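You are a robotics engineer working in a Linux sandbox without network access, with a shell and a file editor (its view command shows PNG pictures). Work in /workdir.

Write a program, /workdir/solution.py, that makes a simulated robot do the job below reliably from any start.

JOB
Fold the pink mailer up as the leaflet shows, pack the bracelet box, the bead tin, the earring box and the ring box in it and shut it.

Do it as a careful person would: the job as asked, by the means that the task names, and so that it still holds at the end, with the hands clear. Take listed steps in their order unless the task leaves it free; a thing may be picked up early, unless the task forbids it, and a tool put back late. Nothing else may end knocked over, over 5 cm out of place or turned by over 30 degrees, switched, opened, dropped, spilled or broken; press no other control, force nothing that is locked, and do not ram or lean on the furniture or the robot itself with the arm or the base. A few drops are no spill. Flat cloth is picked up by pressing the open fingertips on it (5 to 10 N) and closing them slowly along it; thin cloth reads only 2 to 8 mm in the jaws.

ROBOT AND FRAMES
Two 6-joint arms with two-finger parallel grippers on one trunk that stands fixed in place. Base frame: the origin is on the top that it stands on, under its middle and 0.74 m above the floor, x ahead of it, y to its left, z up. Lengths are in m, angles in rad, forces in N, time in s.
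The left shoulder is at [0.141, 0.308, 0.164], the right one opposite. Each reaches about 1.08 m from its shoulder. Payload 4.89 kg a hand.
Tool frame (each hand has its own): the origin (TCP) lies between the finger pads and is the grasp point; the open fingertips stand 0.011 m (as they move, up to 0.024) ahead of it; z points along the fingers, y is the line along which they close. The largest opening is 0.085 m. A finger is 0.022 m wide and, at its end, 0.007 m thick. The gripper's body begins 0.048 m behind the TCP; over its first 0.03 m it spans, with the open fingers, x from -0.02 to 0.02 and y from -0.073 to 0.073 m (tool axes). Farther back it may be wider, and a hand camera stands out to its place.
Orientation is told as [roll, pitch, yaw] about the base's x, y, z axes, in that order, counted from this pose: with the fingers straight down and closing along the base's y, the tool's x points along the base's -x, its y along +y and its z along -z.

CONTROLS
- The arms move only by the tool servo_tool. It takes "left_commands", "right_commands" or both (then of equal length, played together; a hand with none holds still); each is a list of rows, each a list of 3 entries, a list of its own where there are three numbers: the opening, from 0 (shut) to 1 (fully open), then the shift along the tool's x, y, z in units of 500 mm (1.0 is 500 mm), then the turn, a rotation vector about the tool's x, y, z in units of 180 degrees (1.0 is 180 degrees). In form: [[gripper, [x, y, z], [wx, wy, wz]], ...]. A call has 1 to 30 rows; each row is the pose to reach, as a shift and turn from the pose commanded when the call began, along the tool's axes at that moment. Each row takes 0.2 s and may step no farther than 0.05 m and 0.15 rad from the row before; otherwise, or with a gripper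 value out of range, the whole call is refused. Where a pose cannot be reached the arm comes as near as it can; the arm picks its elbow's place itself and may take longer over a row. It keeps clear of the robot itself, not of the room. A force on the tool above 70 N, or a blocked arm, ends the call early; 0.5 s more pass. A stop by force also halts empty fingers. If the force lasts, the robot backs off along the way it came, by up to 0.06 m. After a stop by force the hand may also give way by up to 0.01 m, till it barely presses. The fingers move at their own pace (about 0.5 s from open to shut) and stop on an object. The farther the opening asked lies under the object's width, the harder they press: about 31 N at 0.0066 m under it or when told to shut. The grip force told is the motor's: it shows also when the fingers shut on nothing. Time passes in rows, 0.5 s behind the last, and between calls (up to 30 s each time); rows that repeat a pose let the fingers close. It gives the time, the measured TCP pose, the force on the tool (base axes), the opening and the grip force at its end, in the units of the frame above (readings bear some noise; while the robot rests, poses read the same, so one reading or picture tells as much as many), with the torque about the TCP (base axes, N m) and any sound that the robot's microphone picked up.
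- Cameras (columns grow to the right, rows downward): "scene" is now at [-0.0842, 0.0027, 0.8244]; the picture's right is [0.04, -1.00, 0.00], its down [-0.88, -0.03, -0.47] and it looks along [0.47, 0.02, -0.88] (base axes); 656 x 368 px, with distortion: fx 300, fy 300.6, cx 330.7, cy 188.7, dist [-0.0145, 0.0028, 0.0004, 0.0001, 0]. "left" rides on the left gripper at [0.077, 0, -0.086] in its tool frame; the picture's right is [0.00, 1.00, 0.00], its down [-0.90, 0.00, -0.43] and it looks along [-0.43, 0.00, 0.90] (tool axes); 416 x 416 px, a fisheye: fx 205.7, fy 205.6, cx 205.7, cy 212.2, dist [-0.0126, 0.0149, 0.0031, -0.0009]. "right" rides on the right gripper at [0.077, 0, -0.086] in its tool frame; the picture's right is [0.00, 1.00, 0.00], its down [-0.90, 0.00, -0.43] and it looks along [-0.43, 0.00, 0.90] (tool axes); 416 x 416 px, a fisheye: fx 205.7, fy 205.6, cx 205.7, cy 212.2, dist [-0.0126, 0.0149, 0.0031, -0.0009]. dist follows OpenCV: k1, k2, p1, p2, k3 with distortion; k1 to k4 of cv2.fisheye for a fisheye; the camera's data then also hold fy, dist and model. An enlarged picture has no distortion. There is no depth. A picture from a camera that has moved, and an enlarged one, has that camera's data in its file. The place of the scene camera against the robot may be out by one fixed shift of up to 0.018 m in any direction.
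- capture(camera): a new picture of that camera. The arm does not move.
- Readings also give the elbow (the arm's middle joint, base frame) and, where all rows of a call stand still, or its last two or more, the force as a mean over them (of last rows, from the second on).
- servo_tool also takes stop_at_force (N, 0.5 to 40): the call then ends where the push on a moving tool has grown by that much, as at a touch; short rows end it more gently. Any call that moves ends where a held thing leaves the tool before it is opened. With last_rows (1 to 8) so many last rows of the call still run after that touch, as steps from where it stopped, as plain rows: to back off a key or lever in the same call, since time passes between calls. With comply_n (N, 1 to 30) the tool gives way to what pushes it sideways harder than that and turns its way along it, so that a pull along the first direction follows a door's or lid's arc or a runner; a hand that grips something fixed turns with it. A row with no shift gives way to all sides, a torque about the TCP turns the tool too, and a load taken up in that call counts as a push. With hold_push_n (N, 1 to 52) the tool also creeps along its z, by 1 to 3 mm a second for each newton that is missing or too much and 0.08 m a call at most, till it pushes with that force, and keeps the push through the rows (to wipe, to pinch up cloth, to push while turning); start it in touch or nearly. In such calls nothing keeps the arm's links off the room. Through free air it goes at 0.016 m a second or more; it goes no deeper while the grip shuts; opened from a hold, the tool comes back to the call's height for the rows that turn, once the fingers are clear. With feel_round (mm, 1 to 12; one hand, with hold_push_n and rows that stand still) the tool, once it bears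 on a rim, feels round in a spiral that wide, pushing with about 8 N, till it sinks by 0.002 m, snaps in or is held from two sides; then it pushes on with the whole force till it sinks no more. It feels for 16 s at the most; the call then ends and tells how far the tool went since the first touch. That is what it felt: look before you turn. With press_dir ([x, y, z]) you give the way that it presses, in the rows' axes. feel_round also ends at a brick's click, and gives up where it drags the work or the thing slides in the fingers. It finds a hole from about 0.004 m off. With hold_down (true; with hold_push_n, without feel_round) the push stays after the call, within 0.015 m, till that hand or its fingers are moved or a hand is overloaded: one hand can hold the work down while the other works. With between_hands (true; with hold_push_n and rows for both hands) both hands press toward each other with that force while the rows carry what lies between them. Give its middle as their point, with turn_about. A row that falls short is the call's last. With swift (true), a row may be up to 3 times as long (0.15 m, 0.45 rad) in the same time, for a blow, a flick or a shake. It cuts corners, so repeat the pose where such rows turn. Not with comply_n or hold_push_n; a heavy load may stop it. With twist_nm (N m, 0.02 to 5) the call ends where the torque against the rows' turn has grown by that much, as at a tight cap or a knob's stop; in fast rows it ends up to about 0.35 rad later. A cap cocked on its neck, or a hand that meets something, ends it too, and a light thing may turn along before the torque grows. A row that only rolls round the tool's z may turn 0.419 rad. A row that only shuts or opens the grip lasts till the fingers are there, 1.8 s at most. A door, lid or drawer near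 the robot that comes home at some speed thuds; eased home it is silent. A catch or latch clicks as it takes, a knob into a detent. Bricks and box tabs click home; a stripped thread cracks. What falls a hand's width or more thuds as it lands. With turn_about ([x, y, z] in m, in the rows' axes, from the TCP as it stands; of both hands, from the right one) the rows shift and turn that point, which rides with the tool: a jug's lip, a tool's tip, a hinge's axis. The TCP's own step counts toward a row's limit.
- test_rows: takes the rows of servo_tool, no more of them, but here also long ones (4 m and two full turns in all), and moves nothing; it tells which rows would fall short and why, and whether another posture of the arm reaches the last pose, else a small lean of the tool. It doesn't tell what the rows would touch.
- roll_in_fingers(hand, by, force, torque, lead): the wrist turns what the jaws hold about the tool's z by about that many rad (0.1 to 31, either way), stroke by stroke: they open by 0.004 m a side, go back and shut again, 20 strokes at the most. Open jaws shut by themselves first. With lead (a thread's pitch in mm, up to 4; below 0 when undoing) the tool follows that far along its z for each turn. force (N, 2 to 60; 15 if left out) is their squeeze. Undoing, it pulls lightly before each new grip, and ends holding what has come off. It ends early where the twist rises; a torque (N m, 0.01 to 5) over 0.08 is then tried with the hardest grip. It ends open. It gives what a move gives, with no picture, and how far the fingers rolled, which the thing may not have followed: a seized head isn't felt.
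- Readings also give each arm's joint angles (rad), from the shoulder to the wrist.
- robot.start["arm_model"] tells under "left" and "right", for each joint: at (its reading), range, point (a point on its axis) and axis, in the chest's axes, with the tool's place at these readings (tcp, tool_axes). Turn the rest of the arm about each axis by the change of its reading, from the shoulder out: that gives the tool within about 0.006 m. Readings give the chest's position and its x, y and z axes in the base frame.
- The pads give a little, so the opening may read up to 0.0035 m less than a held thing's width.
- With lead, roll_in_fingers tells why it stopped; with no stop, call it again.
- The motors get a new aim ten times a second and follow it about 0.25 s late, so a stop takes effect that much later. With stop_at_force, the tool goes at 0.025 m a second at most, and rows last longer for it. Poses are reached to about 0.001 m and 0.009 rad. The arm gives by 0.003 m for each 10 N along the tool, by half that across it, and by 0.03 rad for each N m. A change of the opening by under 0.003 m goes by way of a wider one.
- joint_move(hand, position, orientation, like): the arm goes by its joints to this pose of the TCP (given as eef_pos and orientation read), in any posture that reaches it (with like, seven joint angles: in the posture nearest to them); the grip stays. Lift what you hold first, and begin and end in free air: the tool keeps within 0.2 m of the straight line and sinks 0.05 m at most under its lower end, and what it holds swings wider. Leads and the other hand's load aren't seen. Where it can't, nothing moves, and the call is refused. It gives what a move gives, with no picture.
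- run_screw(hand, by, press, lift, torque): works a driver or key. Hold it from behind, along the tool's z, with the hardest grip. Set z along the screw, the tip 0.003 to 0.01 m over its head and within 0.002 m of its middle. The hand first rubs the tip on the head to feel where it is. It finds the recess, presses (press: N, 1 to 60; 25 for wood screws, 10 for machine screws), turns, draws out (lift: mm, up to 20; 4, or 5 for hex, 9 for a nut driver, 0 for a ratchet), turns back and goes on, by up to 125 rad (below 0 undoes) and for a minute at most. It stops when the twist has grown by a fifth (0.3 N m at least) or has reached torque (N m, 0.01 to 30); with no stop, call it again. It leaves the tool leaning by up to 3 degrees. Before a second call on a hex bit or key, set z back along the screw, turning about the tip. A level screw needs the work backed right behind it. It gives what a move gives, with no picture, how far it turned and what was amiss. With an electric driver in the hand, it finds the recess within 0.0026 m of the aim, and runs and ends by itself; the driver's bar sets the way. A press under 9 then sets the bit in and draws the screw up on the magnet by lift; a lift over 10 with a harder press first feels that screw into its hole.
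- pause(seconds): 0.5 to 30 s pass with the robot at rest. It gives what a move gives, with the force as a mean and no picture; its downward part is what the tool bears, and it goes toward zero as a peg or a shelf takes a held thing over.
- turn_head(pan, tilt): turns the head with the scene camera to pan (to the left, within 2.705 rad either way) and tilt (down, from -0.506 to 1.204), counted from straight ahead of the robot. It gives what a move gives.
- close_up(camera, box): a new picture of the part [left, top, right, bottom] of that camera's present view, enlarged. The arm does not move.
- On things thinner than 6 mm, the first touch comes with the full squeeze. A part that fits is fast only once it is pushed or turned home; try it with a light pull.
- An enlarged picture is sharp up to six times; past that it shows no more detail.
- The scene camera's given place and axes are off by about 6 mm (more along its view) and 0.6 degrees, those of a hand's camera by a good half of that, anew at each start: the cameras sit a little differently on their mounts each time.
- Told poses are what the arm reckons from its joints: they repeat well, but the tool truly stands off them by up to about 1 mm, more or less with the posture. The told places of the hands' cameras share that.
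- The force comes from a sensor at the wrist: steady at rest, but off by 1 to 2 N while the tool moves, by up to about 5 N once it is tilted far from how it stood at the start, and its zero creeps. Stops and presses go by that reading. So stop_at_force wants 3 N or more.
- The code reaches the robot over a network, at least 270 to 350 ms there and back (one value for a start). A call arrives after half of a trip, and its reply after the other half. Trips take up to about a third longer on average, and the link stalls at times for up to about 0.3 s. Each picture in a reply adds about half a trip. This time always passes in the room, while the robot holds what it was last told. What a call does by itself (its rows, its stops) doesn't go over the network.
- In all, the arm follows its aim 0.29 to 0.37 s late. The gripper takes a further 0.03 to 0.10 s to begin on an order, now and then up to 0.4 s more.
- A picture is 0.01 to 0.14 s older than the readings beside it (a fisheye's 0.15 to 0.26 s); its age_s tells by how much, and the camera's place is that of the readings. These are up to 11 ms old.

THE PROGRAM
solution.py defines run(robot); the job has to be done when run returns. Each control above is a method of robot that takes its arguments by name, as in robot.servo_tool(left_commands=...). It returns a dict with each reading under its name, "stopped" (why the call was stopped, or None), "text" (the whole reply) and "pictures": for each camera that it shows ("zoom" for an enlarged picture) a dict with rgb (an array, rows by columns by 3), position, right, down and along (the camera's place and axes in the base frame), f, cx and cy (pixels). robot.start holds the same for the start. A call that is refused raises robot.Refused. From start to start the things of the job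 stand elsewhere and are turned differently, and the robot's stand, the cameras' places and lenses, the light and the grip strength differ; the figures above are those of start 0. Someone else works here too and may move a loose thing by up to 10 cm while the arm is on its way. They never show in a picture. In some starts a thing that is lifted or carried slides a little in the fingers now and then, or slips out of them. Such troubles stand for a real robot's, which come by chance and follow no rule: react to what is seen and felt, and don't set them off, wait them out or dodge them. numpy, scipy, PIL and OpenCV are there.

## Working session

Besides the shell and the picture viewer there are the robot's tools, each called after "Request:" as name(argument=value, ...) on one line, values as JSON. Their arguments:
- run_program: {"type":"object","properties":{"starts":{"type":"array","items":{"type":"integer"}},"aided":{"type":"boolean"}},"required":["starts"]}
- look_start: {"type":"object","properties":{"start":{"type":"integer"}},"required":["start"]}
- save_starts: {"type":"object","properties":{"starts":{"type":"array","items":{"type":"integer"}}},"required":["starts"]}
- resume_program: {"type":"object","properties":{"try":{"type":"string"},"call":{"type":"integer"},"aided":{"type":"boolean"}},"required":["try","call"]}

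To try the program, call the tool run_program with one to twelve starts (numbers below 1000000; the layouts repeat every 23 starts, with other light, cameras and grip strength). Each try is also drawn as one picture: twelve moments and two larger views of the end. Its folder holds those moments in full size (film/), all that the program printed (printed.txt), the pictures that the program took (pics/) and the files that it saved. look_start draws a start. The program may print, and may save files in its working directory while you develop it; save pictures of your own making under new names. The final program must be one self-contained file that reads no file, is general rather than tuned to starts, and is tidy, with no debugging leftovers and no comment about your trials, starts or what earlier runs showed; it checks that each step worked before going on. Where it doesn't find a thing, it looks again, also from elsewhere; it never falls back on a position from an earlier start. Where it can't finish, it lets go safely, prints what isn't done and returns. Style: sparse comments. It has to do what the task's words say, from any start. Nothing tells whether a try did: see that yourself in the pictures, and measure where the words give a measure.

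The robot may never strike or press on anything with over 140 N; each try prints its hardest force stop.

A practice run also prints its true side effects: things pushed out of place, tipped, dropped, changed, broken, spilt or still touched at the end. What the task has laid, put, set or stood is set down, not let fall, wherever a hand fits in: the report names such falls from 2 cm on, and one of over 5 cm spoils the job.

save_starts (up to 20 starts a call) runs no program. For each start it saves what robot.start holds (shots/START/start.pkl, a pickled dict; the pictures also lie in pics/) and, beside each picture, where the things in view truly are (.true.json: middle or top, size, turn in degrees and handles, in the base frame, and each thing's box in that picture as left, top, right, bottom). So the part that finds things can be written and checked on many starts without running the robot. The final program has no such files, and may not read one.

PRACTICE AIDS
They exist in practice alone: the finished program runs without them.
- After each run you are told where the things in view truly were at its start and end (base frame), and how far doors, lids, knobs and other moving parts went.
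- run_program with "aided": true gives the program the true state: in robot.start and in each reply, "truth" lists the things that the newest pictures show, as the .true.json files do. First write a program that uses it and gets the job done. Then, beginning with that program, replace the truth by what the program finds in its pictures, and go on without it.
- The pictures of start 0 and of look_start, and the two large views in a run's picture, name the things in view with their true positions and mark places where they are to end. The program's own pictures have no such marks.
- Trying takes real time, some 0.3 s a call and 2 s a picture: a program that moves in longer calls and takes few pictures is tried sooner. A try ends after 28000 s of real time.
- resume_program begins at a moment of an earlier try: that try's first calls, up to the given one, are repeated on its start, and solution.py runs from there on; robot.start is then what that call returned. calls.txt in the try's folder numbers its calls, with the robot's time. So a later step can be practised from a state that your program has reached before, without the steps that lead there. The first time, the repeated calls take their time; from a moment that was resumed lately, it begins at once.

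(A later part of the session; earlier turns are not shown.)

```bash
cd /workdir; cat src/f_vision.py
```

```text
# Seeing. Shapes are found by their colour, then their outlines are fitted to that colour's edges.

HUES = {'bracelet box': (108, 48, 0.1), 'bead tin': (46, 22, 0.33), 'earring box': (216, 40, 0.18), 'ring box': (358, 30, 0.29)}
MAT_COLOUR = np.float32([0.88, 1, 0.95])
ROUND_THE_STAND = level(grid(np.arange(-40, 340, 8), np.arange(-450, 450, 8)), 0)


class Camera:
    """What is learnt about a camera. mount: a shift and a turn in its own axes that correct its told place."""

    def __init__(self, name, doubt):
        self.name, self.doubt, self.mount, self.gain = name, doubt, np.zeros(6), None


def remembered(method):
    def recall(self, name):
        if (method, name) not in self.remembered:
            self.remembered[method, name] = method(self, name)
        return self.remembered[method, name]

    return recall


class View:
    """A picture, with the robot's balls and the points of the clutter that may show in it."""

    def __init__(self, camera, picture, robot, radii, clutter):
        self.camera, self.picture = camera, picture
        self.origin = 1000 * np.array(picture['position'])
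        self.axes = np.array([picture[axis] for axis in ('right', 'down', 'along')])
        rgb = cv2.GaussianBlur(np.float32(picture['rgb']), (0, 0), 0.8) + 1
        self.size = np.array(rgb.shape[1::-1])
        self.hidden = self.discs(robot, radii) | (cv2.erode(rgb.max(2), np.ones((5, 5))) < 14)
        self.cluttered = self.discs(clutter, np.full(len(clutter), 11))
        self.rgb = self.balanced(rgb)
        self.hue, self.saturation, self.value = cv2.split(cv2.cvtColor(self.rgb, cv2.COLOR_RGB2HSV))
        self.mat = self.tinted(140, 45, 0.05) & (self.saturation < 0.33)
        self.wood = self.tinted(32, 20, 0.22)
        self.remembered = {}

    def balanced(self, rgb):
        """Takes out the camera's colour cast, which is learnt from the green mat in its first picture."""
        if self.camera.gain is None:
            pixels = self.project(ROUND_THE_STAND)
            u, v = np.rint(pixels[self.at(~self.hidden & (rgb.max(2) < 250), pixels)]).astype(int).T
            if len(u) < 200:
                return rgb
            tints = rgb[v, u] / rgb[v, u, 1:2]
            self.camera.gain = MAT_COLOUR / np.median(tints[np.abs(tints[:, 0] - np.percentile(tints[:, 0], 25)) < 0.05], 0)
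        return rgb * (1 + (self.camera.gain - 1) * np.clip((256 - rgb) / 30, 0, 1))

    def project(self, points, mount=None):
        mount = self.camera.mount if mount is None else mount
        seen = ((points - self.origin) @ self.axes.T - mount[:3]) @ cv2.Rodrigues(np.radians(mount[3:]))[0]
        off, k = np.hypot(seen[..., 0], seen[..., 1]) + 1e-9, self.picture.get('dist', (0, 0))
        if self.picture.get('model') == 'fisheye':
            t = np.arctan2(off, seen[..., 2])
            t *= np.polyval([*k[::-1], 1], np.minimum(t * t, 2))
        else:
            t = off / np.maximum(seen[..., 2], 0.1 * off)
            t *= np.polyval([k[1], k[0], 1], np.minimum(t * t, 2))
        focal = self.picture['f'], self.picture.get('fy', self.picture['f'])
        return seen[..., :2] * (t / off)[..., None] * focal + (self.picture['cx'], self.picture['cy'])

    def pixels_per_mm(self, points):
        return self.picture['f'] / np.linalg.norm(points - self.origin, axis=-1)

    def at(self, image, pixels):
        """The image's values at these pixels, and zero outside it."""
        u, v = np.moveaxis(np.clip(pixels + 1.5, 0, self.size + 1).astype(int), -1, 0)
        return np.pad(image, 1)[v, u]

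    def discs(self, points, radii):
        mask = np.zeros(self.size[::-1], np.uint8)
        share = radii / np.linalg.norm(points - self.origin, axis=1)
        along = (points - self.origin) @ self.axes[2] * share / radii
        if self.picture.get('model') != 'fisheye':
            share = share / np.maximum(along, 0.6) ** 1.5
        ahead = (along > 0.1) & (share < 0.7)
        for centre, size in zip(self.project(points[ahead]), 1.15 * self.picture['f'] * share[ahead]):
            cv2.circle(mask, centre.astype(int), int(size) + 2, 1, -1)
        return mask > 0

    def cover(self, outlines):
        mask = np.zeros(self.size[::-1], np.uint8)
        for outline in outlines:
            cv2.fillPoly(mask, [np.int32(16 * outline)], 1, shift=4)
        return mask > 0

    def tinted(self, hue, width, saturation):
        return (np.abs(wrap(self.hue - hue)) < width) & (self.saturation > saturation)

    @remembered
    def colour(self, name):
        """A score that is high on the thing, the pixels that are surely on it and those that are surely not."""
        red, green, blue = np.moveaxis(self.rgb, -1, 0)
        if name == 'mailer':
            score = (red + blue - 2 * green) / (green + 60)
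            plain = (score < 0.03) & (green < 0.9 * self.value.max()) & ~self.hidden
            pink = (score > 0.09) & self.tinted(340, 30, 0.07)
            glaring = (score > -0.015) & (self.value > 0.82 * self.value.max()) & ~self.wood & ~self.cluttered & self.cluttered.any()
            return np.minimum(score, 0.3), (pink | glaring) & ~self.hidden, self.mat | (self.wood | plain & ~glaring) & ~self.cluttered
        if name == 'tray':
            return (red - green) / (green + 60), self.wood, self.mat
        if name == 'leaflet':
            return (red - green) / (green + 60) + self.value / 600, ~self.mat & ~self.hidden, self.mat
        hue, width, least = HUES[name]
        score = self.saturation * np.clip(1.5 - 1.5 * np.abs(wrap(self.hue - hue)) / width, 0, 1) / least
        return 0.2 * np.minimum(score, 2), (score > 1) & ~self.hidden, (score < 0.8) & ~(self.hidden & (self.value < 90))

    @remembered
    def edges(self, name):
        """Points on the colour's rim and their outward normals."""
        score, inside, outside = self.colour(name)
        slope = [np.int16(cv2.Sobel(1000 * score, cv2.CV_32F, *order)) for order in ((1, 0), (0, 1))]
        v, u = np.nonzero(cv2.Canny(*slope, 100, 160, L2gradient=True))
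        points, normals = np.column_stack([u, v]), -np.column_stack([s[v, u] for s in slope]).astype(float)
        normals /= np.linalg.norm(normals, axis=1, keepdims=True)
        keep = self.at(inside, points - 2.5 * normals) & self.at(outside, points + 2.5 * normals)
        return points[keep], normals[keep]

    def silhouette(self, outlines):
        """Which points of the projected outlines lie on their common rim, and the outward normals there."""
        mask, points = self.cover(outlines), np.vstack(outlines)
        normals = np.vstack([np.roll(o, -1, 0) - np.roll(o, 1, 0) for o in outlines])[:, ::-1] * (1, -1)
        normals /= np.linalg.norm(normals, axis=1, keepdims=True) + 1e-9
        side = self.at(mask, points - 2 * normals) * 1. - self.at(mask, points + 2 * normals)
        rim = np.flatnonzero(side * self.at(np.ones_like(mask), points + 3 * side[:, None] * normals))
        return rim, normals[rim] * side[rim, None]


class Fit:
    """Moves a model, which gives outlines for its parameters, until its rim lies on the colour's edges.
    doubt: how far each parameter may be out. met: for each view, the length of the edges that the model explains.
    missed: that of the others, and a length for what it covers that is not of its colour."""

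    def __init__(self, views, name, model, start, doubt, reach, mount=lambda x, view: None):
        start, doubt = np.array(start, float), np.array(doubt, float)
        self.x, self.doubt, free = start.copy(), doubt.copy(), np.flatnonzero(doubt)
        cuts = np.cumsum([len(outline) for outline in model(start)])[:-1]
        for scale in [*np.geomspace(reach, 1.5, 9), 1.5, 1.5]:
            trials = self.x + np.vstack([0 * start, 0.1 * np.eye(len(start))[free]])
            points = [np.vstack(model(x)) for x in trials]
            firmness = np.diag(doubt[free] ** -2)
            pull = firmness @ (start - self.x)[free]
            self.met, self.missed = np.zeros((2, len(views)))
            for i, view in enumerate(views):
                pixels = np.array([view.project(p, mount(x, view)) for p, x in zip(points, trials)])
                outlines, zoom = np.split(pixels[0], cuts), view.pixels_per_mm(points[0])
                (rim, normals), (edges, edge_normals) = view.silhouette(outlines), view.edges(name)
                if scale == 1.5:
                    inner = cv2.erode(np.uint8(view.cover(outlines)), np.ones((7, 7))) > 0
                    self.missed[i] += (inner & view.colour(name)[2]).sum() / zoom.mean() ** 2 / 10
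                if not len(rim) or not len(edges):
                    self.missed[i] += len(edges) / zoom.mean()
                    continue
                lever = (4 + 1.5 * scale) * zoom.mean()
                tree = cKDTree(np.column_stack([pixels[0, rim], lever * normals]))
                apart, k = tree.query(np.column_stack([edges, lever * edge_normals]))
                zoom, normals, pixels = zoom[rim[k]], normals[k], pixels[:, rim[k]]
                miss = ((edges - pixels[0]) * normals).sum(1) / zoom
                slope = ((pixels[1:] - pixels[0]) * normals).sum(-1) / zoom / 0.1
                blur = np.hypot(scale, 1 / zoom)
                gap = np.hypot(miss, np.maximum(apart / zoom - 4, 0)) / blur
                weight = 1 / (1 + gap ** 2) ** 2 / (30 * zoom) / (0.5 * blur) ** 2
                firmness = firmness + slope * weight @ slope.T
                pull = pull + slope * weight @ miss
                self.met[i] += np.sum((gap < 2) / zoom)
                self.missed[i] += np.sum((gap >= 2) / zoom)
            self.x[free] += np.linalg.solve(firmness + np.eye(len(free)) / (4 * scale) ** 2, pull)
        self.doubt[free] = np.sqrt(np.diag(np.linalg.inv(firmness)))
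        self.merit = np.sum(self.met - self.missed)
        self.agrees = self.met.sum() > 150 and np.all(self.missed < 0.6 * self.met + 120)


def likely_places(parts, places, count):
    """Some unlike places where points best lie on their images, with the mean there. parts: (view, image, points)."""
    total = np.zeros(len(places))
    for k in range(8):
        for view, image, points in parts:
            batches = np.array_split(places, len(places) // 4000 + 1)
            total += np.concatenate([view.at(image, view.project(spread(points[k::8], b))).mean(1) for b in batches]) / 8 / len(parts)
        keep = np.argsort(-total)[:max(len(total) // 3, 400)]
        places, total = places[keep], total[keep]
    found = []
    for place, mean in zip(places, total):
        if len(found) < count and all(np.hypot(*(place - p)[:2]) > 45 or abs(wrap(place[2] - p[2])) > 25 for p, _ in found):
            found.append((place, mean))
    return found


def places_in(low, high, step, yaws):
    return grid(np.arange(low[0], high[0], step), np.arange(low[1], high[1], step), yaws)


def prism(outline, height):
    foot, top = level(outline, 0), level(outline, height)
    return [dense(face) for face in [foot, top] + [(foot[i - 1], foot[i], top[i], top[i - 1]) for i in range(len(foot))]]


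def rigid(outlines):
    """A model with the parameters x, y, yaw and z."""
    return lambda x: [to_base(outline, x) + x[3] * Z for outline in outlines]


CREASES = list(PANELS)[1:]
PANEL_RIMS = {name: dense(panel[1]) for name, panel in PANELS.items()}


def mailer_model(x):
    """The parameters are the place and the angles of the creases."""
    frames = panel_frames(dict(zip(CREASES, x[3:])))
    return [to_base(points @ frames[name][0][:, :2].T + frames[name][1], x) for name, points in PANEL_RIMS.items()]


def side_of(name):
    """The side whose lock holds this crease, or 0."""
    return 0 if isinstance(name, str) or name[0] == 'wing' else name[1]


def looseness(shape, worked=()):
    """How far each crease may stand from its angle in the shape."""
    def loose(name):
        if locked(shape, side_of(name)):
            return 0
        if name in ('front', 'back') and (locked(shape, 1) or locked(shape, -1)):
            return 1.5 if locked(shape, 1) and locked(shape, -1) else 4
        if name in worked:
            return 20
        return 7 if shape.get(name, 0) or PANELS[name][0] != 'base' and loose(PANELS[name][0]) else 0

    return [loose(name) for name in CREASES]


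def fit_mailer(views, place, shape, reach, worked=()):
    fit = Fit(views, 'mailer', mailer_model, [*place, *[shape.get(name, 0) for name in CREASES]],
              [20, 20, 8, *looseness(shape, worked)], reach)
    fit.place, fit.shape = fit.x[:3], {name: a for name, a in {**shape, **dict(zip(CREASES, fit.x[3:]))}.items() if abs(a) > 3}
    return fit


def search_mailer(view, shape, places):
    _, inside, outside = view.colour('mailer')
    found = likely_places([(view, 0.5 + 0.5 * inside - 2. * outside, surface(shape)[::3])], places, 12)
    return max((fit_mailer([view], place, shape, 15) for place, _ in found), key=lambda fit: fit.merit)


def inside(points, sides):
    return (points[..., :2] @ sides[:, :2].T - sides[:, 2]).min(-1)


FLOOR = level(grid(np.arange(-500, 800, 10), np.arange(-850, 850, 10)), 0).reshape(130, 170, 3)


def patches(view, mask, least):
    """The points of the table's plane that lie in patches of the mask at least that many cells across."""
    return cv2.morphologyEx(np.uint8(view.at(mask, view.project(FLOOR))), cv2.MORPH_OPEN, np.ones((least, least))) > 0


def find_table(view):
    """The sides of the table, as rows of (nx, ny, offset) with n inward."""
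    _, labels, stats, _ = cv2.connectedComponentsWithStats(np.uint8(patches(view, view.mat, 3)))
    if stats[1:, -1].sum() < 1000:
        raise Failed('the table is not in view')
    large = 1 + np.flatnonzero(stats[1:, -1] > 0.1 * stats[1:, -1].max())
    corners = cv2.boxPoints(cv2.minAreaRect(np.float32(FLOOR[np.isin(labels, large)][:, :2])))
    return ConvexHull(corners).equations * (-1, -1, 1) - (0, 0, 14)


def find_on_mat(view, name, outlines, marks, table, earlier):
    """The place of something that stands out from the mat. marks: pairs of an image and the points that belong on it."""
    places = places_in(FLOOR[0, 0], FLOOR[-1, -1], 20, np.arange(0, 360, 10))
    found = likely_places([(view, *mark) for mark in marks], places[inside(places, table) > 30], 8)
    starts = [place for place, _ in found] + ([] if earlier is None else [earlier])
    fits = [Fit([view], name, rigid(outlines), [*place, 0], [30, 30, 10, 0], 20) for place in starts]
    best = max(fits, key=lambda fit: fit.merit)
    return best.x[:3] if best.met.sum() > 200 else earlier


TRAY_OUTLINE = rectangle(-65, 65, -160, 160)
TRAY = prism(TRAY_OUTLINE, 12)
TRAY_POINTS = np.vstack([level(filled(TRAY_OUTLINE, 10), z) for z in (0, 10)])
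BOARD = grid(np.linspace(-150, 150, 31), np.linspace(0, 1, 31)) @ [[1, 0, 0], [0, 152, 265]] - (0, 97, 0)
LEAFLET = [dense(BOARD[[0, 30, -1, -31]]), dense(level(rectangle(-150, 150, -97, 96), 0))]


def find_tray(view, table, earlier):
    strips = cv2.morphologyEx(np.uint8(view.wood), cv2.MORPH_TOPHAT, np.ones((9, 9)))
    marks = [(2 * cv2.GaussianBlur(np.float32(cv2.dilate(strips, np.ones((5, 5)))), (0, 0), 2), dense(level(rectangle(-61, 61, -156, 156), 12), 12)),
             (view.mat - 0.5 * ~view.hidden, dense(level(rectangle(-95, 95, -190, 190), 0), 16)),
             (0.5 - view.mat - view.wood - 0.5 * view.hidden, level(filled(rectangle(-45, 45, -140, 140), 20), 6))]
    return find_on_mat(view, 'tray', TRAY, marks, table, earlier)


def find_leaflet(view, table, mailer, earlier):
    free = ~view.hidden & ~view.cover([view.project(outline) for outline in mailer])
    drawings = cv2.dilate(np.uint8(view.colour('mailer')[1] & free), np.ones((9, 9))) > 0
    paper = free & ~view.mat & ~view.wood & (view.value > 110)
    marks = [(0.5 * paper + drawings * paper - 2. * view.mat, BOARD[BOARD[:, 2] < 200][::5]),
             (view.mat * 1. - paper, np.vstack([line((-150, -115, 0), (150, -115, 0), 10), BOARD[:12] - 25 * X, BOARD[-31:-19] + 25 * X]))]
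    return find_on_mat(view, 'leaflet', LEAFLET, marks, table, earlier)


def find_heaps(view, table):
    """Points on strongly coloured things that are larger than those to pack."""
    points = FLOOR[patches(view, (view.saturation > 0.42) & ~view.tinted(10, 45, 0) & ~view.hidden, 7)]
    points = points[inside(points, table) > 0]
    return np.vstack([points + z * Z for z in (30, 100)])


def find_thing(view, thing, places, tray):
    """Where the thing lies in the view, or None."""
    colour = view.colour(thing.name)[1] * 1.
    top = dense(0.86 * thing.outline, 4) if thing.round else filled(0.85 * thing.outline, 8)
    marks = [(view, colour, level(top, thing.size[2] + 3)), (view, -colour, level(dense(thing.outline * 1.6, 7), thing.size[2] / 2))]
    yaws = [0] if thing.round else np.arange(0, thing.symmetry, 15)
    (place, mean), = likely_places(marks, np.vstack([level(places, yaw) for yaw in yaws]), 1)
    if mean < 0.2:
        return None
    z = 6 if np.all(np.abs(to_local([*place[:2], 0], tray)[:2]) < (65, 160)) else 0
    return Fit([view], thing.name, rigid(prism(thing.outline, thing.size[2])), [*place, z], [8, 8, 0 if thing.round else 15, 1], 6).x
```

```bash
cd /workdir; cat src/g_eyes.py; cat dev/x.py; cat dev/mk.sh; cat dev/st.py dev/vt.py
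```

```text
# Getting about among the things on the table, and looking at them.

CAMERA, SIGHT = np.array([77, 0, -86]), np.array([-0.17, 0, 0.985])


class Rover(Arms):
    def __init__(self, robot):
        super().__init__(robot)
        self.shape, self.place, self.planner, self.things = {}, None, None, goods()

    def obstacles(self):
        """What stands on the table, and the mailer with some play in its lid."""
        if self.planner is None:
            return Cloud(level(grid(np.arange(330, 760, 20), np.arange(-820, 820, 20)), 280))
        back = self.shape.get('back', 0)
        card = [surface({**self.shape, 'back': back + play}) for play in ((-8, 0, 8) if back else (0,))]
        return Cloud(np.vstack([self.planner.points, to_base(np.vstack(card), self.place)]), 9)

    def park(self, hand, needed, places=()):
        """Goes to a pose that is clear of the other arm's needed balls and of the mailer at these places."""
        card = Cloud(spread(rim([self.shape]), np.array([self.place, *places])).reshape(-1, 3))

        def room(pose):
            B = balls(hand, joints(hand, [pose]), pose.opening)
            return min(card.room(B)[0], room_between(needed, B).min(), 30)

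        if room(self.aim[hand]) > 12:
            return True
        goals = [goal.opened(self.aim[hand].opening) for goal in PARKS[hand]]
        rooms, obstacles = np.array([room(goal) for goal in goals]), self.obstacles()
        way = np.abs(joints(hand, goals) - joints(hand, [self.aim[hand]]))[:, :3].sum(1)
        return any(self.travel(hand, goals[i], obstacles) for i in np.argsort(0.1 * way - rooms) if rooms[i] >= np.clip(rooms.max(), 2, 8))

    def park_both(self, at=0):
        for hand in 2 * HANDS:
            home = PARKS[hand][at]
            if np.linalg.norm(self.aim[hand].tip - home.tip) > 5:
                self.travel(hand, home.opened(self.aim[hand].opening), self.obstacles())

    def reach(self, hand, goal, work=(), places=()):
        """Goes to the goal. The other arm makes way for that and for the poses of the work."""
        poses = [goal, *work]
        needed = balls(hand, joints(hand, poses), np.array([p.opening for p in poses]))
        if self.park(OTHER[hand], needed, places) and self.travel(hand, goal, self.obstacles()):
            return
        self.park_both()
        if not (self.park(OTHER[hand], needed, places) and self.travel(hand, goal, self.obstacles())):
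            raise Failed('no free way for the %s arm' % hand)


class Eyes(Rover):
    def __init__(self, robot):
        super().__init__(robot)
        self.cameras = {hand: Camera(hand, 3 * [4] + 3 * [0.5]) for hand in HANDS}
        self.cameras['scene'] = Camera('scene', 3 * [14] + 3 * [0.8])
        self.scene, self.views, self.table, self.tray, self.leaflet = None, [], None, None, None

    def view(self, camera, around=None):
        """A new picture. Around points, it is an enlarged one of the scene camera."""
        if around is None:
            picture = self.call('capture', camera=camera)['pictures'][camera]
        else:
            pixels = self.scene.project(around)
            low = np.clip(pixels.min(0) - 14, 0, self.scene.size - 60)
            high = np.clip(pixels.max(0) + 14, low + 60, self.scene.size)
            picture = self.call('close_up', camera=camera, box=[int(v) for v in (*low, *high)])['pictures']['zoom']
        clutter = np.zeros((0, 3)) if self.planner is None else self.planner.points
        return View(self.cameras[camera], picture, *self.screens(), clutter)

    def screens(self):
        """Balls and their radii round what may hide the mailer: the robot, and the things that it holds or has packed."""
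        things = [to_base(thing.spot + (0, y, 12), self.place) for thing in self.things if thing.packed for y in (-15, 15)]
        things += [self.aim[self.load[0]].tip] if self.load else []
        return (np.vstack([self.balls(hand)[0] for hand in HANDS] + [POST_BALLS[:29], *PEDESTAL.values(), *things]),
                np.concatenate([RADII, RADII, POST_RADII[:29], PEDESTAL_RADII, PEDESTAL_RADII, np.full(len(things), 38)]))

    def card(self, *shapes):
        return to_base(rim(shapes or [self.shape]), self.place)

    def sees(self, hand):
        """Whether the mailer is near enough in front of this hand's camera."""
        pose = self.aim[hand]
        to_card = (self.card() - pose.tcp) @ pose.R - CAMERA
        away = np.linalg.norm(to_card, axis=1)
        return np.mean((to_card @ SIGHT > 0.7 * away) & (away < 480)) > 0.15

    def look_from(self, hand, target, distance):
        """Moves the hand's camera to a view of the target that is unlike its present one."""
        opening, now = self.aim[hand].opening, self.aim[hand]
        leans = [(0, 0)] + [(lean, toward) for lean in (18, 36) for toward in range(0, 360, 60)]
        axes = [tool(camera, *lean) for camera in range(0, 360, 30) for lean in leans]
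        poses = [Pose(target - R @ (distance * SIGHT + CAMERA - tip_ahead(opening) * Z), R, opening) for R in axes]
        q = joints(hand, poses)
        B = balls(hand, q, opening)
        room = np.minimum(own_room(hand, q, B), self.obstacles().room(B[:, OUTBOARD:], RADII[OUTBOARD:]) - 45)
        cost = np.abs((q - joints(hand, [now])) * (1, 1, 1, 0.5, 0.5, 0.3)).sum(1) + [400 * (1 + R[2, 2]) for R in axes]
        if np.linalg.norm(now.tip - target) < distance:
            cost += [500 * (R[:, 0] @ now.R[:, 0] > 0.1) for R in axes]
        for i in np.argsort(np.where(room > 10, cost, np.inf))[:min(3, np.sum(room > 10))]:
            if self.park(OTHER[hand], B[i:i + 1]) and self.travel(hand, poses[i], self.obstacles()):
                return [self.view(hand)]
        return []

    def map_table(self):
        """Finds in the scene picture what stands on the table."""
        self.table = find_table(self.scene)
        mailer = mailer_model([*self.place, *[self.shape.get(name, 0) for name in CREASES]])
        self.tray = find_tray(self.scene, self.table, self.tray)
        self.leaflet = find_leaflet(self.scene, self.table, mailer, self.leaflet)
        if self.tray is None or self.leaflet is None:
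            raise Failed('cannot find the tray and the leaflet')
        clutter = [to_base(TRAY_POINTS, self.tray), to_base(BOARD, self.leaflet), find_heaps(self.scene, self.table)]
        self.planner = Planner(np.vstack(clutter), self.table, self.things)

    def survey(self, shapes):
        """Clears the scene camera's view and searches the whole table."""
        self.park_both(ASIDE)
        self.scene = self.view('scene')
        yaws = np.arange(0, 360, 8) if self.place is None else self.place[2] + np.arange(-64, 65, 8)
        places = places_in(FLOOR[0, 0], FLOOR[-1, -1], 15, yaws)
        places = places[inside(places, find_table(self.scene)) > 20]
        fit = max((search_mailer(self.scene, shape, places) for shape in shapes), key=lambda fit: fit.merit)
        if fit.met.sum() < 300:
            raise Failed('cannot find the mailer')
        self.place, self.shape = fit.place, fit.shape
        self.map_table()
        self.views = [self.view('scene', self.card(*shapes))]

    def calibrate(self):
        """Finds how the cameras sit on their mounts, from several views of the flat blank."""
        middle = to_base((0, 45, 0), self.place)
        for hand in HANDS:
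            self.views += self.look_from(hand, middle, 310) + self.look_from(hand, middle, 310)
        cameras, blank = list(self.cameras.values()), rigid(mailer_model(np.zeros(3 + len(CREASES))))
        fit = Fit(self.views, 'mailer', blank, [*self.place, 0.5] + 18 * [0], [30, 30, 5, 0] + [d for c in cameras for d in c.doubt], 25,
                  lambda x, view: x[4:].reshape(3, 6)[cameras.index(view.camera)])
        if not fit.agrees:
            raise Failed('the views of the blank disagree')
        for camera, mount in zip(cameras, fit.x[4:].reshape(3, 6)):
            camera.mount = mount
        self.place = fit.x[:3]
        self.map_table()

    def locate(self, task=None):
        """Finds the mailer's place and folds anew, and with that whether the task has worked. Looks on till that is clear."""
        worked = {name: a for name, a in (task.after if task else {}).items() if name in CREASES and not locked(self.shape, side_of(name))}
        shapes = [{**self.shape, **{name: u * a + (1 - u) * self.shape.get(name, 0) for name, a in worked.items()}}
                  for u in ((1, 0.5, 0) if worked else (1,))]
        self.views = [self.view('scene', self.card(*shapes))] + [self.view(hand) for hand in HANDS if self.sees(hand)]
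        for next_look in ('scene', *HANDS, None):
            fits = [fit_mailer(self.views, self.place, shape, 14, worked) for shape in shapes]
            fit = max(fits, key=lambda other: other.merit + 10 * (other is fits[0]))
            if fit.agrees:
                self.place, self.shape = fit.place, fit.shape
                rivals = [other for other in fits if task and task.done(other.shape) != task.done(fit.shape) and other.merit > fit.merit - 25]
                if next_look is None or fit.doubt[:3] @ (1, 1, 2) < 3.5 and not rivals:
                    return
            if next_look in HANDS:
                self.views += self.look_from(next_look, to_base((0, 30, 50), self.place), 290)
            elif fit.agrees:
                self.park_both(ASIDE)
                self.views.append(self.view('scene', self.card(*shapes)))
            elif next_look:
                self.survey(shapes)
        raise Failed('cannot make out the mailer')

    def confirm(self, hands):
        """Looks again from where the hands are. False if the mailer is not as it was."""
        self.views = self.views[-4:] + [self.view(hand) for hand in hands if self.sees(hand)]
        fit = fit_mailer(self.views, self.place, self.shape, 5)
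        if fit.agrees:
            self.place, self.shape = fit.place, fit.shape
        return fit.agrees

    def spot(self, thing, view, near):
        """Searches the view for the thing, round the points near."""
        places = grid(*map(np.arange, near.min(0)[:2] - 130, near.max(0)[:2] + 130, (5, 5)))
        thing.at = find_thing(view, thing, places[cKDTree(near[:, :2]).query(places)[0] < 130], self.tray)
        self.planner.update()
        return thing.at is not None

    def find_things(self):
        """Looks for what is missing: on the tray, then as far as the mailer, and then with the hands' cameras."""
        tray = to_base(TRAY_POINTS * 1.15, self.tray)
        between = np.vstack([line((*self.tray[:2], 0), (*self.place[:2], 0), 20), tray, self.card()])

        def views():
            self.park_both(ASIDE)
            yield self.view('scene', tray), tray
            yield self.view('scene', between), between
            targets = [to_base((0, y, 0), self.tray) for y in (0, 110, -110)] + [between[10], to_base((0, 0, 40), self.place)]
            for hand, target in itertools.product(sorted(HANDS, reverse=self.tray[1] < 0), targets):
                yield from ((view, between) for view in self.look_from(hand, target, 280))

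        missing = [thing for thing in self.things if thing.at is None and not thing.packed]
        for view, near in views() if missing else ():
            missing = [thing for thing in missing if not self.spot(thing, view, near)]
            if not missing:
                return
        if missing:
            raise Failed('cannot find the ' + missing[0].name)

# ---- practice harness
import time, pickle, sys, traceback, os, copy
LOG=open('log.txt','w')
def log(*a): print(*a,file=LOG,flush=True)
np.set_printoptions(precision=1,suppress=True,linewidth=200)
RESUME=None
GUARD=True
NAMES={'front wall':'front','back wall':'back','lid':'lid','tuck flap':'tuck'}
for _n,_s in (('right',1),('left',-1)):
    for _a,_b in (('front ear','front ear'),('back ear','back ear'),('lid wing','wing'),('outer wall','outer'),('wall top','top'),('inner wall','inner')): NAMES[_n+' '+_a]=(_b,_s)
def short(n): return n[0] if isinstance(n,str) else 'rl'[n[1]<0]+''.join(w[0] for w in n[0].split())
def shown(shape): return ' '.join('%s=%.0f'%(short(n),v) for n,v in shape.items())
def record(kind,**data):
    with open('records.pkl','ab') as f: pickle.dump((kind,data),f)
_print=print
def print(*a,**k):
    if 'file' in k: _print(*a,**k)
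    else: _print(*a); _print('PRINT',*a,file=LOG,flush=True)
FITS=[]
_Fit=Fit
class Fit(_Fit):
    def __init__(s,views,name,*a):
        _Fit.__init__(s,views,name,*a)
        if name=='mailer': FITS[:]=FITS[-3:]+[s]
class Bot(Job):
    hook=None
    def __init__(s,robot):
        s.n=0; s.T={}; s.angles={}; s.said={}; s.seen={}; s.t0=time.time(); s.c0=time.process_time(); s.texts=[]; s.moved=HANDS; s.last={}; s.age={}; s.touched=0
        Job.__init__(s,robot); s.note(robot.start)
        if RESUME:
            st=pickle.loads(RESUME)
            for k in KEPT: setattr(s,k,st[k])
            s.aim={h:Pose(*v) for h,v in st['aim'].items()}
            for t,(at,packed) in zip(s.things,st['things']): t.at,t.packed=at,packed
            s.planner=Planner(st['clutter'].astype(float),s.table,s.things); s.note(robot.start)
    @property
    def mounts(s): return {n:c.mount for n,c in s.cameras.items()}
    @mounts.setter
    def mounts(s,m):
        for n,c in s.cameras.items(): c.mount=m[n]
    @property
    def gains(s): return {n:c.gain for n,c in s.cameras.items()}
    @gains.setter
    def gains(s,m):
        for n,c in s.cameras.items(): c.gain=m[n]
    def keep(s):
        st={k:copy.deepcopy(getattr(s,k)) for k in KEPT}
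        record('state',**st,aim={h:(p.tip,p.R,p.opening) for h,p in s.aim.items()},things=[(t.at,t.packed) for t in s.things],clutter=s.planner.clutter.astype(np.float16))
    def call(s,c,**kw):
        try: r=Job.call(s,c,**kw)
        except s.robot.Refused as e: log('REFUSED',c,e); s.n+=1; raise
        s.n+=1; s.note(r); s.texts.append(r['text'] if c not in('capture','close_up') else ''); return r
    def note(s,r):
        s.seen={t['name']:t for t in r.get('truth',[])}; s.T.update(s.seen)
        for n,t in s.seen.items():
            if 'now' in t and n[12:] in NAMES: s.angles[NAMES[n[12:]]]=t['now']; s.age[NAMES[n[12:]]]=s.n
            if 'centre' in t and not n.startswith('pink mailer '):
                c=np.array(t['centre'])*1e3
                if n in s.last and np.linalg.norm(c-s.last[n])>8 and n!='pink mailer': log('    TRUTH moved',n,s.last[n],'->',c,t.get('yaw'),t.get('tilt'))
                if n not in s.last or np.linalg.norm(c-s.last[n])>8: s.last[n]=c
    def true(s,name='pink mailer'): m=s.T[name]; return np.array([m['centre'][0]*1000,m['centre'][1]*1000,m['yaw']])
    def off(s):
        if 'pink mailer' not in s.T or s.place is None: return np.zeros(4)
        return np.append(to_local(np.array(s.T['pink mailer']['centre'])*1000,s.place),wrap(s.true()[2]-s.place[2]))
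    def stamp(s): return '%d t%.0f/%.0f/%.0f'%(s.n,s.reply['clock'],time.time()-s.t0,time.process_time()-s.c0)
    def play(s,paths,**kw):
        f=sys._getframe(1)
        while f.f_code.co_name in('move','play'): f=f.f_back
        s.moved=list(paths)
        try: return Job.play(s,paths,**kw)
        finally:
            s.show(f.f_code.co_name)
            if f.f_code.co_name!='travel': s.touched=s.n
    @property
    def fresh(s): return {n:v for n,v in s.angles.items() if s.age.get(n,-1)>=s.touched}
    def show(s,tag=''):
        place=s.place if s.place is not None else np.zeros(3); off=''
        if 'pink mailer' in s.T: off='[%.0f %.0f %.0f %.0f]%s'%(*s.off(),s.T['pink mailer'].get('tilt') or '')
        ch={n:v for n,v in s.angles.items() if abs(v-s.said.get(n,0))>1.5}; s.said.update(ch)
        odd=[l for l in dict.fromkeys('\n'.join(s.texts).split('\n')) if l and not l.startswith(('clock','left_','right_','chest','head','left joints','right joints','stops so'))]; s.texts=[]
        log(' ',s.stamp(),tag,off,shown(ch),
            '|',*['%s%s F%s w%.0f'%(h[0],np.round(s.pose(h).seen_from(place).tip,1),np.round(s.force(h)@rz(place[2]),1),s.pose(h).opening) for h in s.moved])
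        for l in odd: log('    >',l[:190])
        if s.hook: s.hook(tag)
    def view(s,camera,around=None):
        v=Job.view(s,camera,around); v.n=s.n
        record('view',n=s.n,camera=camera,zoom=around is not None,picture={k:x for k,x in v.picture.items() if k!='rgb'},mounts=s.mounts,gains=s.gains,
               aim={h:(p.tip,p.R,p.opening) for h,p in s.aim.items()},truth=copy.deepcopy(s.T),seen=list(s.seen),angles=dict(s.angles),clock=s.reply['clock'],
               screens=s.screens(),clutter=None if s.planner is None else s.planner.points.astype(np.float16),by=sys._getframe(1).f_code.co_name,place=s.place,shape=dict(s.shape))
        return v
    def map_table(s):
        try: Job.map_table(s)
        except Failed as e:
            log('VISION BAD map',e)
            if not GUARD or not s.T: raise
        bad=False
        for name,key,sym in (('order tray','tray',180),('mailer leaflet','leaflet',360)):
            got=getattr(s,key)
            if name not in s.T: log('  map',key,got); continue
            d=np.full(3,999.) if got is None else got-s.true(name); d[2]=wrap(d[2],sym); log('  map',key,got,'error',d)
            if np.abs(d*(1,1,3)).max()>25:
                log('VISION BAD',key)
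                if GUARD: setattr(s,key,s.true(name)); bad=True
        if bad: s.planner=Planner(np.vstack([to_base(TRAY_POINTS,s.tray),to_base(BOARD,s.leaflet),find_heaps(s.scene,s.table)]),s.table,s.things)
    def judged(s,tag,prior,task=None):
        f=FITS and max(FITS[-(3 if task and task.after and tag=='locate' else 1):],key=lambda f:f.merit)
        wrong={n:s.shape.get(n,0)-v for n,v in s.fresh.items() if abs(s.shape.get(n,0)-v)>5}
        log(tag.upper(),s.stamp(),'place',s.place,'error',s.off()[[0,1,3]],'views',[(v.camera.name[0],v.n) for v in s.views],
            *(('met',f.met.round(),'missed',f.missed.round(),'doubt',f.doubt[:3]) if f else ()),'| wrong',shown(wrong),'| true',shown({n:v for n,v in s.fresh.items() if abs(v)>3}))
        record('fit',tag=tag,n=s.n,views=[v.n for v in s.views],prior=prior,task=task and (task.name,task.after),place=s.place,shape=dict(s.shape),truth=copy.deepcopy(s.T),angles=dict(s.angles),fresh=s.fresh)
    def calibrate(s):
        prior=(s.place,dict(s.shape))
        try: Job.calibrate(s)
        finally: s.judged('calibrate',prior); log('  mounts',s.mounts)
    def confirm(s,hands):
        prior=(s.place,dict(s.shape)); ok=Job.confirm(s,hands); s.judged('confirm',prior)
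        if not ok: log('  confirm: NO')
        if GUARD and s.T:
            if not ok and np.abs(s.off()[[0,1,3]]).max()<6: log('VISION BAD confirm'); ok=True
            if ok: s.guard()
        return ok
    def guard(s,task=None):
        if np.abs(s.off()[[0,1,3]]*(1,1,1.5)).max()>3.5: log('VISION BAD place'); s.place=s.true()
        for n,v in s.fresh.items():
            if abs(s.shape.get(n,0)-v)>15 and not locked(s.shape,side_of(n)): log('VISION BAD angle',n); s.shape[n]=v
    def locate(s,task=None):
        prior=(s.place,dict(s.shape))
        try: Job.locate(s,task)
        except Failed as e:
            log('VISION BAD locate',e)
            if not (GUARD and s.T): raise
        finally: s.judged('locate',prior,task)
        if GUARD and s.T: s.guard(task)
        s.keep()
    def spot(s,thing,view,near):
        ok=Job.spot(s,thing,view,near)
        if thing.name in s.T:
            d=np.full(4,999.) if not ok else thing.at-true_thing(s.T,thing); d[2]=0 if thing.round else wrap(d[2],thing.symmetry); log('  spot',view.camera.name,view.n,thing.name,thing.at,'error',d)
            if np.abs(d).max()>6:
                log('VISION BAD thing')
                if GUARD: thing.at=true_thing(s.T,thing); s.planner.update(); ok=True
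        else: log('  spot',view.camera.name,view.n,thing.name,thing.at)
        return ok
    def choose(s,step):
        room,t,c=r=Job.choose(s,step)
        log('CHOOSE',s.stamp(),t.name,'room %.0f'%room,c and ((c[0],c[2]) if isinstance(t,Packing) else (c[0],t.ways.index(c[1]),t.holds.index(c[2]),type(c[2]).__name__)))
        return r
    def carry(s,hand,grip,path):
        log('CARRY',s.stamp(),hand,GRIPS.index(grip),len(path),path[0],'->',path[-1]); return Job.carry(s,hand,grip,path)
    def shove(s,hand,way,goal):
        log('SHOVE',s.stamp(),hand,s.place,'->',goal); return Job.shove(s,hand,way,goal)
    def begin(s):
        if RESUME: s.scene=s.view('scene'); s.views=[]; s.locate()
        else: Job.begin(s); s.keep()
    def do(s,h,poses,step=40,**kw): return s.move(h,[p.placed(s.place) for p in poses],step,**kw)
    def here(s,h): return s.aim[h].seen_from(s.place)
KEPT=('n','T','angles','shape','place','mounts','gains','table','tray','leaflet')
def script(b):
    b.work(); print('The mailer is folded, packed and shut.')
def run(robot,hook=None):
    b=Bot(robot); b.hook=hook
    try: script(b)
    except (Failed,robot.Refused) as e: print('FAILED',e)
    except Exception: print(traceback.format_exc())
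    log('END',b.stamp())
    with contextlib.suppress(Failed,robot.Refused):
        if b.planner: b.back_off(); b.park_both()
cd /workdir; python3 -c "
import sys; sys.path.insert(0,'dev'); from lrun import source
import pickle,glob
s=source(*[f for f in '$1'.split(',') if f])
if '$2':
    f=open(glob.glob('runs/$2/records.pkl')[0],'rb'); S={}
    try:
        while 1:
            k,d=pickle.load(f)
            if k=='state': S[d['n']]=d
    except EOFError: pass
    s=s.replace('RESUME=None','RESUME=%r'%pickle.dumps(S[int('$3')]))
open('solution.py','w').write(s)"
"""a Rover restored from a recorded state, without a robot"""
from vt import *
def restored(name,n):
    st=Run(name).states[n]; r=Rover.__new__(Rover); r.aim={h:Pose(*v) for h,v in st['aim'].items()}; r.load=None; r.random=np.random.default_rng(0)
    r.shape,r.place,r.things=st['shape'],st['place'],goods()
    for t,(at,packed) in zip(r.things,st['things']): t.at,t.packed=at,packed
    r.planner=Planner(st['clutter'].astype(float),st['table'],r.things)
    def play(paths,**k):
        for h,p in paths.items(): print('  play',h,len(p),p[-1].tip); r.aim[h]=p[-1]
    r.play=play
    return r
"""vision test helpers on the records of real runs"""
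import sys,json,time,glob,pickle,os; import numpy as np
exec(''.join(open(f).read() for f in sorted(glob.glob('/workdir/src/[a-g]_*.py'))))
exec(open('/workdir/dev/world.py').read())
from cam import montage
from PIL import Image
np.set_printoptions(precision=1,suppress=True,linewidth=200)
def short(n): return n[0] if isinstance(n,str) else 'rl'[n[1]<0]+''.join(w[0] for w in n[0].split())
def shown(shape): return ' '.join('%s=%.0f'%(short(n),v) for n,v in shape.items())
class Run:
    def __init__(s,name):
        s.dir='/workdir/runs/'+name if 'mock' not in name else '/workdir/'+name; s.views={}; s.fits=[]; s.states={}; s.name=name
        f=open(s.dir+'/records.pkl','rb')
        try:
            while 1:
                k,d=pickle.load(f)
                if k=='view': s.views[d['n']]=d
                elif k=='fit': s.fits.append(d)
                else: s.states[d['n']]=d
        except (EOFError,pickle.UnpicklingError): pass
        s.cameras={c:Camera(c,3*[14]+3*[.8] if c=='scene' else 3*[4]+3*[.5]) for c in ('left','right','scene')}
        last=s.views[max(s.views)]
        for c in s.cameras: s.cameras[c].mount=last['mounts'][c]; s.cameras[c].gain=last.get('gains',{}).get(c)
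        pics=sorted((f for f in glob.glob(s.dir+'/pics/*.png') if not os.path.basename(f).startswith('000')),key=lambda f:int(os.path.basename(f).split('_')[0]))
        s.files=dict(zip(s.views,pics[-len(s.views):] if len(pics)>len(s.views)+1 else pics))
    def rgb(s,n): return np.array(Image.open(s.files[n]).convert('RGB'))
    def view(s,n):
        d=s.views[n]; aim={h:Pose(*v) for h,v in d['aim'].items()}
        known=np.vstack([balls(h,joints(h,[aim[h]]),aim[h].opening)[0] for h in HANDS]+[POST_BALLS[:29],*PEDESTAL.values()])
        radii=np.concatenate([RADII,RADII,POST_RADII[:29],PEDESTAL_RADII,PEDESTAL_RADII])
        known,radii=d.get('screens',(known,radii))
        v=View(s.cameras[d['camera']],dict(d['picture'],rgb=s.rgb(n)),known,radii,np.zeros((0,3)) if d['clutter'] is None else d['clutter'].astype(float)); v.n=n; v.d=d
        return v
def true_place(T,name='pink mailer'): m=T[name]; return np.array([m['centre'][0]*1e3,m['centre'][1]*1e3,m['yaw']])
def zero(): return {c:np.zeros(6) for c in ('scene','left','right')}
def draw(v,name,outl=None,mount=None,k=1):
    im=v.picture['rgb'].copy(); _,i,o=v.colour(name)
    im[v.hidden]=im[v.hidden]*0.6; im=cv2.resize(im,None,fx=k,fy=k,interpolation=cv2.INTER_LINEAR)
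    for o in outl or (): cv2.polylines(im,[np.int32(16*((v.project(o,mount)+.5)*k-.5))],True,(0,0,255),1,cv2.LINE_AA,4)
    e=np.int_((v.edges(name)[0]+.5)*k); im[e[:,1],e[:,0]]=(255,255,0)
    return im
S38=[0,1,2,3,4,5,12,15,16,19,20,21]
```

```bash
cd /workdir; grep -n "inner wall" runs/039_start8/log.txt | cut -c1-150; awk '/^CHOOSE.*left inner wall/{f=1} f{print; n++} n>62{exit}' runs/039_start8/log.txt | cut -c1-210
```

```text
235:CHOOSE 261 t624/1825/72 left inner wall room 15 ('left', 0, 0, 'Brace')
261:CHOOSE 289 t679/1994/74 left inner wall room 14 ('left', 0, 0, 'Brace')
278:CHOOSE 307 t710/2098/76 right inner wall room 14 ('right', 0, 4, 'Rest')
CHOOSE 261 t624/1825/72 left inner wall room 15 ('left', 0, 0, 'Brace')
  262 t628/1828/73 travel [1 -2 1 -0]  | r[ 91.4  46.6 119. ] F[ 0.1  0.2 -0.3] w0
  263 t632/1833/73 travel [1 -2 1 -0] rfe=86 | l[-260.8    0.1   93.8] F[-0.1  1.1 -0.7] w50
CONFIRM 265 t632/1851/73 place [ 282.2 -168.5  -69.8] error [ 1.  -1.7 -0.2] views [('s', 259), ('l', 260), ('r', 261), ('l', 264), ('r', 265)] met [1232.  644.  594.  653.  951.] missed [ 15.  23. 105.  77. 19
  266 t635/1854/73 brace [1 -2 1 -0]  | r[83.6 57.7 69.7] F[ 0.7 -0.4 -0.3] w0
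  267 t639/1863/73 brace [1 -1 2 -0] b=91 | r[83.4 34.  59.9] F[-0.3 -1.6  5.9] w0
  268 t641/1868/73 follow [1 -1 2 -0] lo=48 | l[-187.4    0.1   47.6] F[-0.8  1.3 -0.7] w50
  269 t643/1874/73 follow [2 0 1 -0] lo=86 lt=4 li=3 | l[-118.2    0.3   81.6] F[-0.1  0.9 -0.6] w50
  270 t646/1881/73 follow [3 -0 1 -0] lfe=90 rbe=94 lo=90 lbe=90 lt=65 li=11 | l[-69.6  -0.   63.1] F[-0.9  1.2  1.1] w42
  271 t647/1885/73 follow [3 -0 1 -0] lo=88 lt=95 li=20 | l[-69.8   0.2  45.9] F[-0.1  1.2  1.7] w36
  272 t652/1896/73 follow [2 0 1 -0] lo=90 lt=72 li=108 | l[-82.3   0.2  24.4] F[3.  2.4 2.4] w6
  273 t654/1900/73 follow [2 0 1 -0]  | l[-82.2   0.2  24.2] F[-6.6 -0.3 39.3] w6
  274 t655/1903/73 follow [2 0 1 -0] lt=76 li=104 | l[-83.8  -0.3  20.3] F[ 0.1  0.6 -0.5] w22
  275 t656/1906/73 follow [2 0 1 -0]  | l[-83.7  -0.2  45. ] F[-0.3  0.5 -0.7] w22
  276 t658/1909/73 follow [2 0 1 -0]  | l[-69.3   0.3  45.7] F[ 0.2  1.2 -0.4] w36
  277 t662/1921/73 follow [1 1 2 -0] lt=78 | l[-83.1   0.6  23.4] F[ 1.9  0.6 -0.6] w6
  278 t664/1927/73 follow [1 1 1 -0] rbe=92 | l[-83.1   0.3  22. ] F[-5.6 -3.  32.1] w6
  279 t665/1931/73 follow [1 1 1 -0] li=101 | l[-83.4   0.3  19.9] F[ 0.1  0.6 -0.7] w22
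  280 t667/1935/73 follow [1 1 1 -0]  | l[-83.9   0.5  45. ] F[ 0.2  0.5 -0.6] w22
  281 t668/1939/73 follow [1 1 1 -0]  | l[-69.3   0.3  45.4] F[-0.4  0.8 -0.1] w36
  282 t672/1952/73 follow [0 -0 2 1]  | l[-83.5   0.1  22.9] F[ 2.9  2.  -0.4] w6
  283 t674/1960/73 follow [0 -0 1 1] lt=80 | l[-83.3   0.2  21.9] F[-8.  -1.7 32.5] w6
  284 t676/1964/73 follow [0 -0 1 1]  | l[-83.6   0.1  20.1] F[ 0.6  0.7 -0.8] w22
  285 t677/1969/73 follow [0 -0 1 1]  | l[-84.1  -0.2  99.7] F[ 1.   0.2 -0.7] w22
  286 t679/1972/73 let_go [0 -0 1 1]  | r[ 92.   24.9 115.9] F[ 0.4  0.3 -0.2] w0
LOCATE 289 t679/1994/74 place [ 282.6 -167.6  -69. ] error [ 1.1 -1.1 -0. ] views [('s', 287), ('l', 288), ('r', 289)] met [699. 554. 662.] missed [ 58. 184.  94.] doubt [0.3 0.3 0.1] | wrong rbe=6 lt=10 li=-9 
CHOOSE 289 t679/1994/74 left inner wall room 14 ('left', 0, 0, 'Brace')
  290 t682/1998/74 travel [1 -1 1 -0]  | r[ 90.9  46.8 118.7] F[-0.3  0.9  0. ] w0
  291 t685/2002/74 travel [1 -1 1 -0] f=87 | l[-261.     0.1   94.1] F[-0.   1.1 -0.1] w50
CONFIRM 293 t685/2017/75 place [ 282.7 -167.1  -69.1] error [ 1.5 -1.3  0.1] views [('s', 287), ('l', 288), ('r', 289), ('l', 292), ('r', 293)] met [699. 561. 664. 851. 684.] missed [ 59. 183.  94.  39. 122.] d
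  294 t688/2020/75 brace [1 -1 1 0]  | r[84.1 38.3 67.3] F[-0.  -0.1  0.5] w0
  295 t690/2025/75 brace [1 -1 1 0]  | r[83.9 35.4 59.8] F[0.8 0.7 6.9] w0
  296 t692/2030/75 follow [1 -1 1 0]  | l[-188.1    0.3   46.5] F[-0.   1.6 -0.3] w50
  297 t694/2035/75 follow [1 -1 1 0]  | l[-118.5    0.1   81.2] F[ 0.1  0.9 -0.6] w50
  298 t698/2043/75 follow [1 -1 1 0]  | l[-69.6   0.   62.9] F[-0.3  0.7 -0.2] w42
  299 t699/2047/75 follow [1 -1 1 0]  | l[-69.7  -0.1  45.4] F[-0.   0.8  0.3] w36
  300 t703/2060/75 follow [1 -1 2 0]  | l[-82.8   0.4  23.3] F[2.8 1.5 0.3] w6
  301 t705/2065/75 follow [1 -1 1 0] rbe=90 lt=91 li=89 | l[-83.1   0.5  17.8] F[-1.2 -1.  22.1] w6
    > heard: click, click
  302 t707/2068/75 follow [1 -1 1 0]  | l[-84.1   0.2  19.9] F[ 1.2  0.7 -0.3] w22
  303 t708/2071/75 follow [1 -1 1 0]  | l[-83.9   0.4  99.7] F[ 0.2 -0.1 -0.4] w22
  304 t710/2076/75 let_go [1 -1 1 0]  | r[ 92.6  25.  115.7] F[ 0.   0.  -0.4] w0
LOCATE 307 t710/2098/76 place [ 282.2 -166.7  -69. ] error [ 1.1 -0.7 -0. ] views [('s', 305), ('l', 306), ('r', 307)] met [693. 541. 684.] missed [ 49. 161. 133.] doubt [0.3 0.3 0.1] | wrong rbe=8 lw=-6 | true
CHOOSE 307 t710/2098/76 right inner wall room 14 ('right', 0, 4, 'Rest')
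  308 t716/2105/76 travel [1 -1 1 -0]  | l[-116.5   -7.8  116.5] F[ 0.3  1.4 -0.2] w50
  309 t720/2110/76 travel [1 -1 1 -0]  | r[260.4  -0.1  95.1] F[-0.3  0.4  0.7] w50
CONFIRM 311 t720/2123/76 place [ 282.3 -166.7  -69. ] error [ 1.1 -0.7 -0. ] views [('s', 305), ('l', 306), ('r', 307), ('l', 310), ('r', 311)] met [693. 543. 685. 541. 589.] missed [ 48. 162. 131.  56.  69.] d
  312 t722/2126/76 hold_down [1 -1 1 -0]  | l[-96.4  -8.3  67.5] F[0.3 0.5 0.5] w50
  313 t723/2128/76 hold_down [1 -1 1 -0]  | l[-93.8  -8.1  59.9] F[-0.2  0.9 -0.3] w50
  315 t728/2136/76 follow [3 -0 1 -0] ro=47 rt=6 ri=5 | r[188.6   0.   48.5] F[ 2.8 -0.1  3.5] w50
  316 t730/2141/76 follow [3 -0 1 -0] rfe=90 ro=89 rt=4 ri=3 | r[118.   -0.2  81.8] F[1.1 0.2 0.2] w50
  317 t732/2148/76 follow [3 -0 1 -0] rt=67 ri=11 | r[69.6 -0.4 63.5] F[ 2.2 -1.3  1.6] w42
  319 t735/2154/76 follow [3 -0 1 -0] rt=100 ri=8 rbe=92 | l[-90.9  -7.9  59.1] F[-3.5  0.1 15.6] w51 r[71.3  1.  47.1] F[ 5.3 -0.5  4.7] w37
    > stopped in row 3 (right hand): the held thing left the tool; the commanded pose is now the measured one
  319 t735/2154/76 follow [3 -0 1 -0]  | l[-90.9  -7.9  59.1] F[-3.5  0.1 15.6] w51 r[71.3  1.  47.1] F[ 5.3 -0.5  4.7] w37
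  320 t739/2163/76 follow [2 -0 1 -0] rt=72 ri=108 rbe=90 | r[85.4  1.6 28. ] F[ 5.   2.7 11.3] w6
  321 t741/2167/76 follow [2 -0 1 -0] rt=91 ri=90 | r[85.6  2.8 19.8] F[ 3.3 -3.9 32.6] w6
    > heard: click, click
  322 t743/2169/76 follow [2 -0 1 -0]  | r[83.5 -0.4 20.5] F[-0.1  0.1 -0.3] w22
  323 t744/2172/76 follow [2 -0 1 -0]  | r[ 83.7   0.3 100.4] F[-0.2  0.1 -0.6] w22
  325 t747/2177/76 let_go [2 -0 1 -0]  | l[-115.3   -8.   115.4] F[ 0.3  1.3 -0.3] w50 r[ 83.3  -0.4 100.2] F[ 0.1  0.2 -0.6] w22
    > stopped in row 3 (left hand): the held thing left the tool; the commanded pose is now the measured one
  325 t747/2177/76 let_go [2 -0 1 -0]  | l[-115.3   -8.   115.4] F[ 0.3  1.3 -0.3] w50 r[ 83.3  -0.4 100.2] F[ 0.1  0.2 -0.6] w22
```

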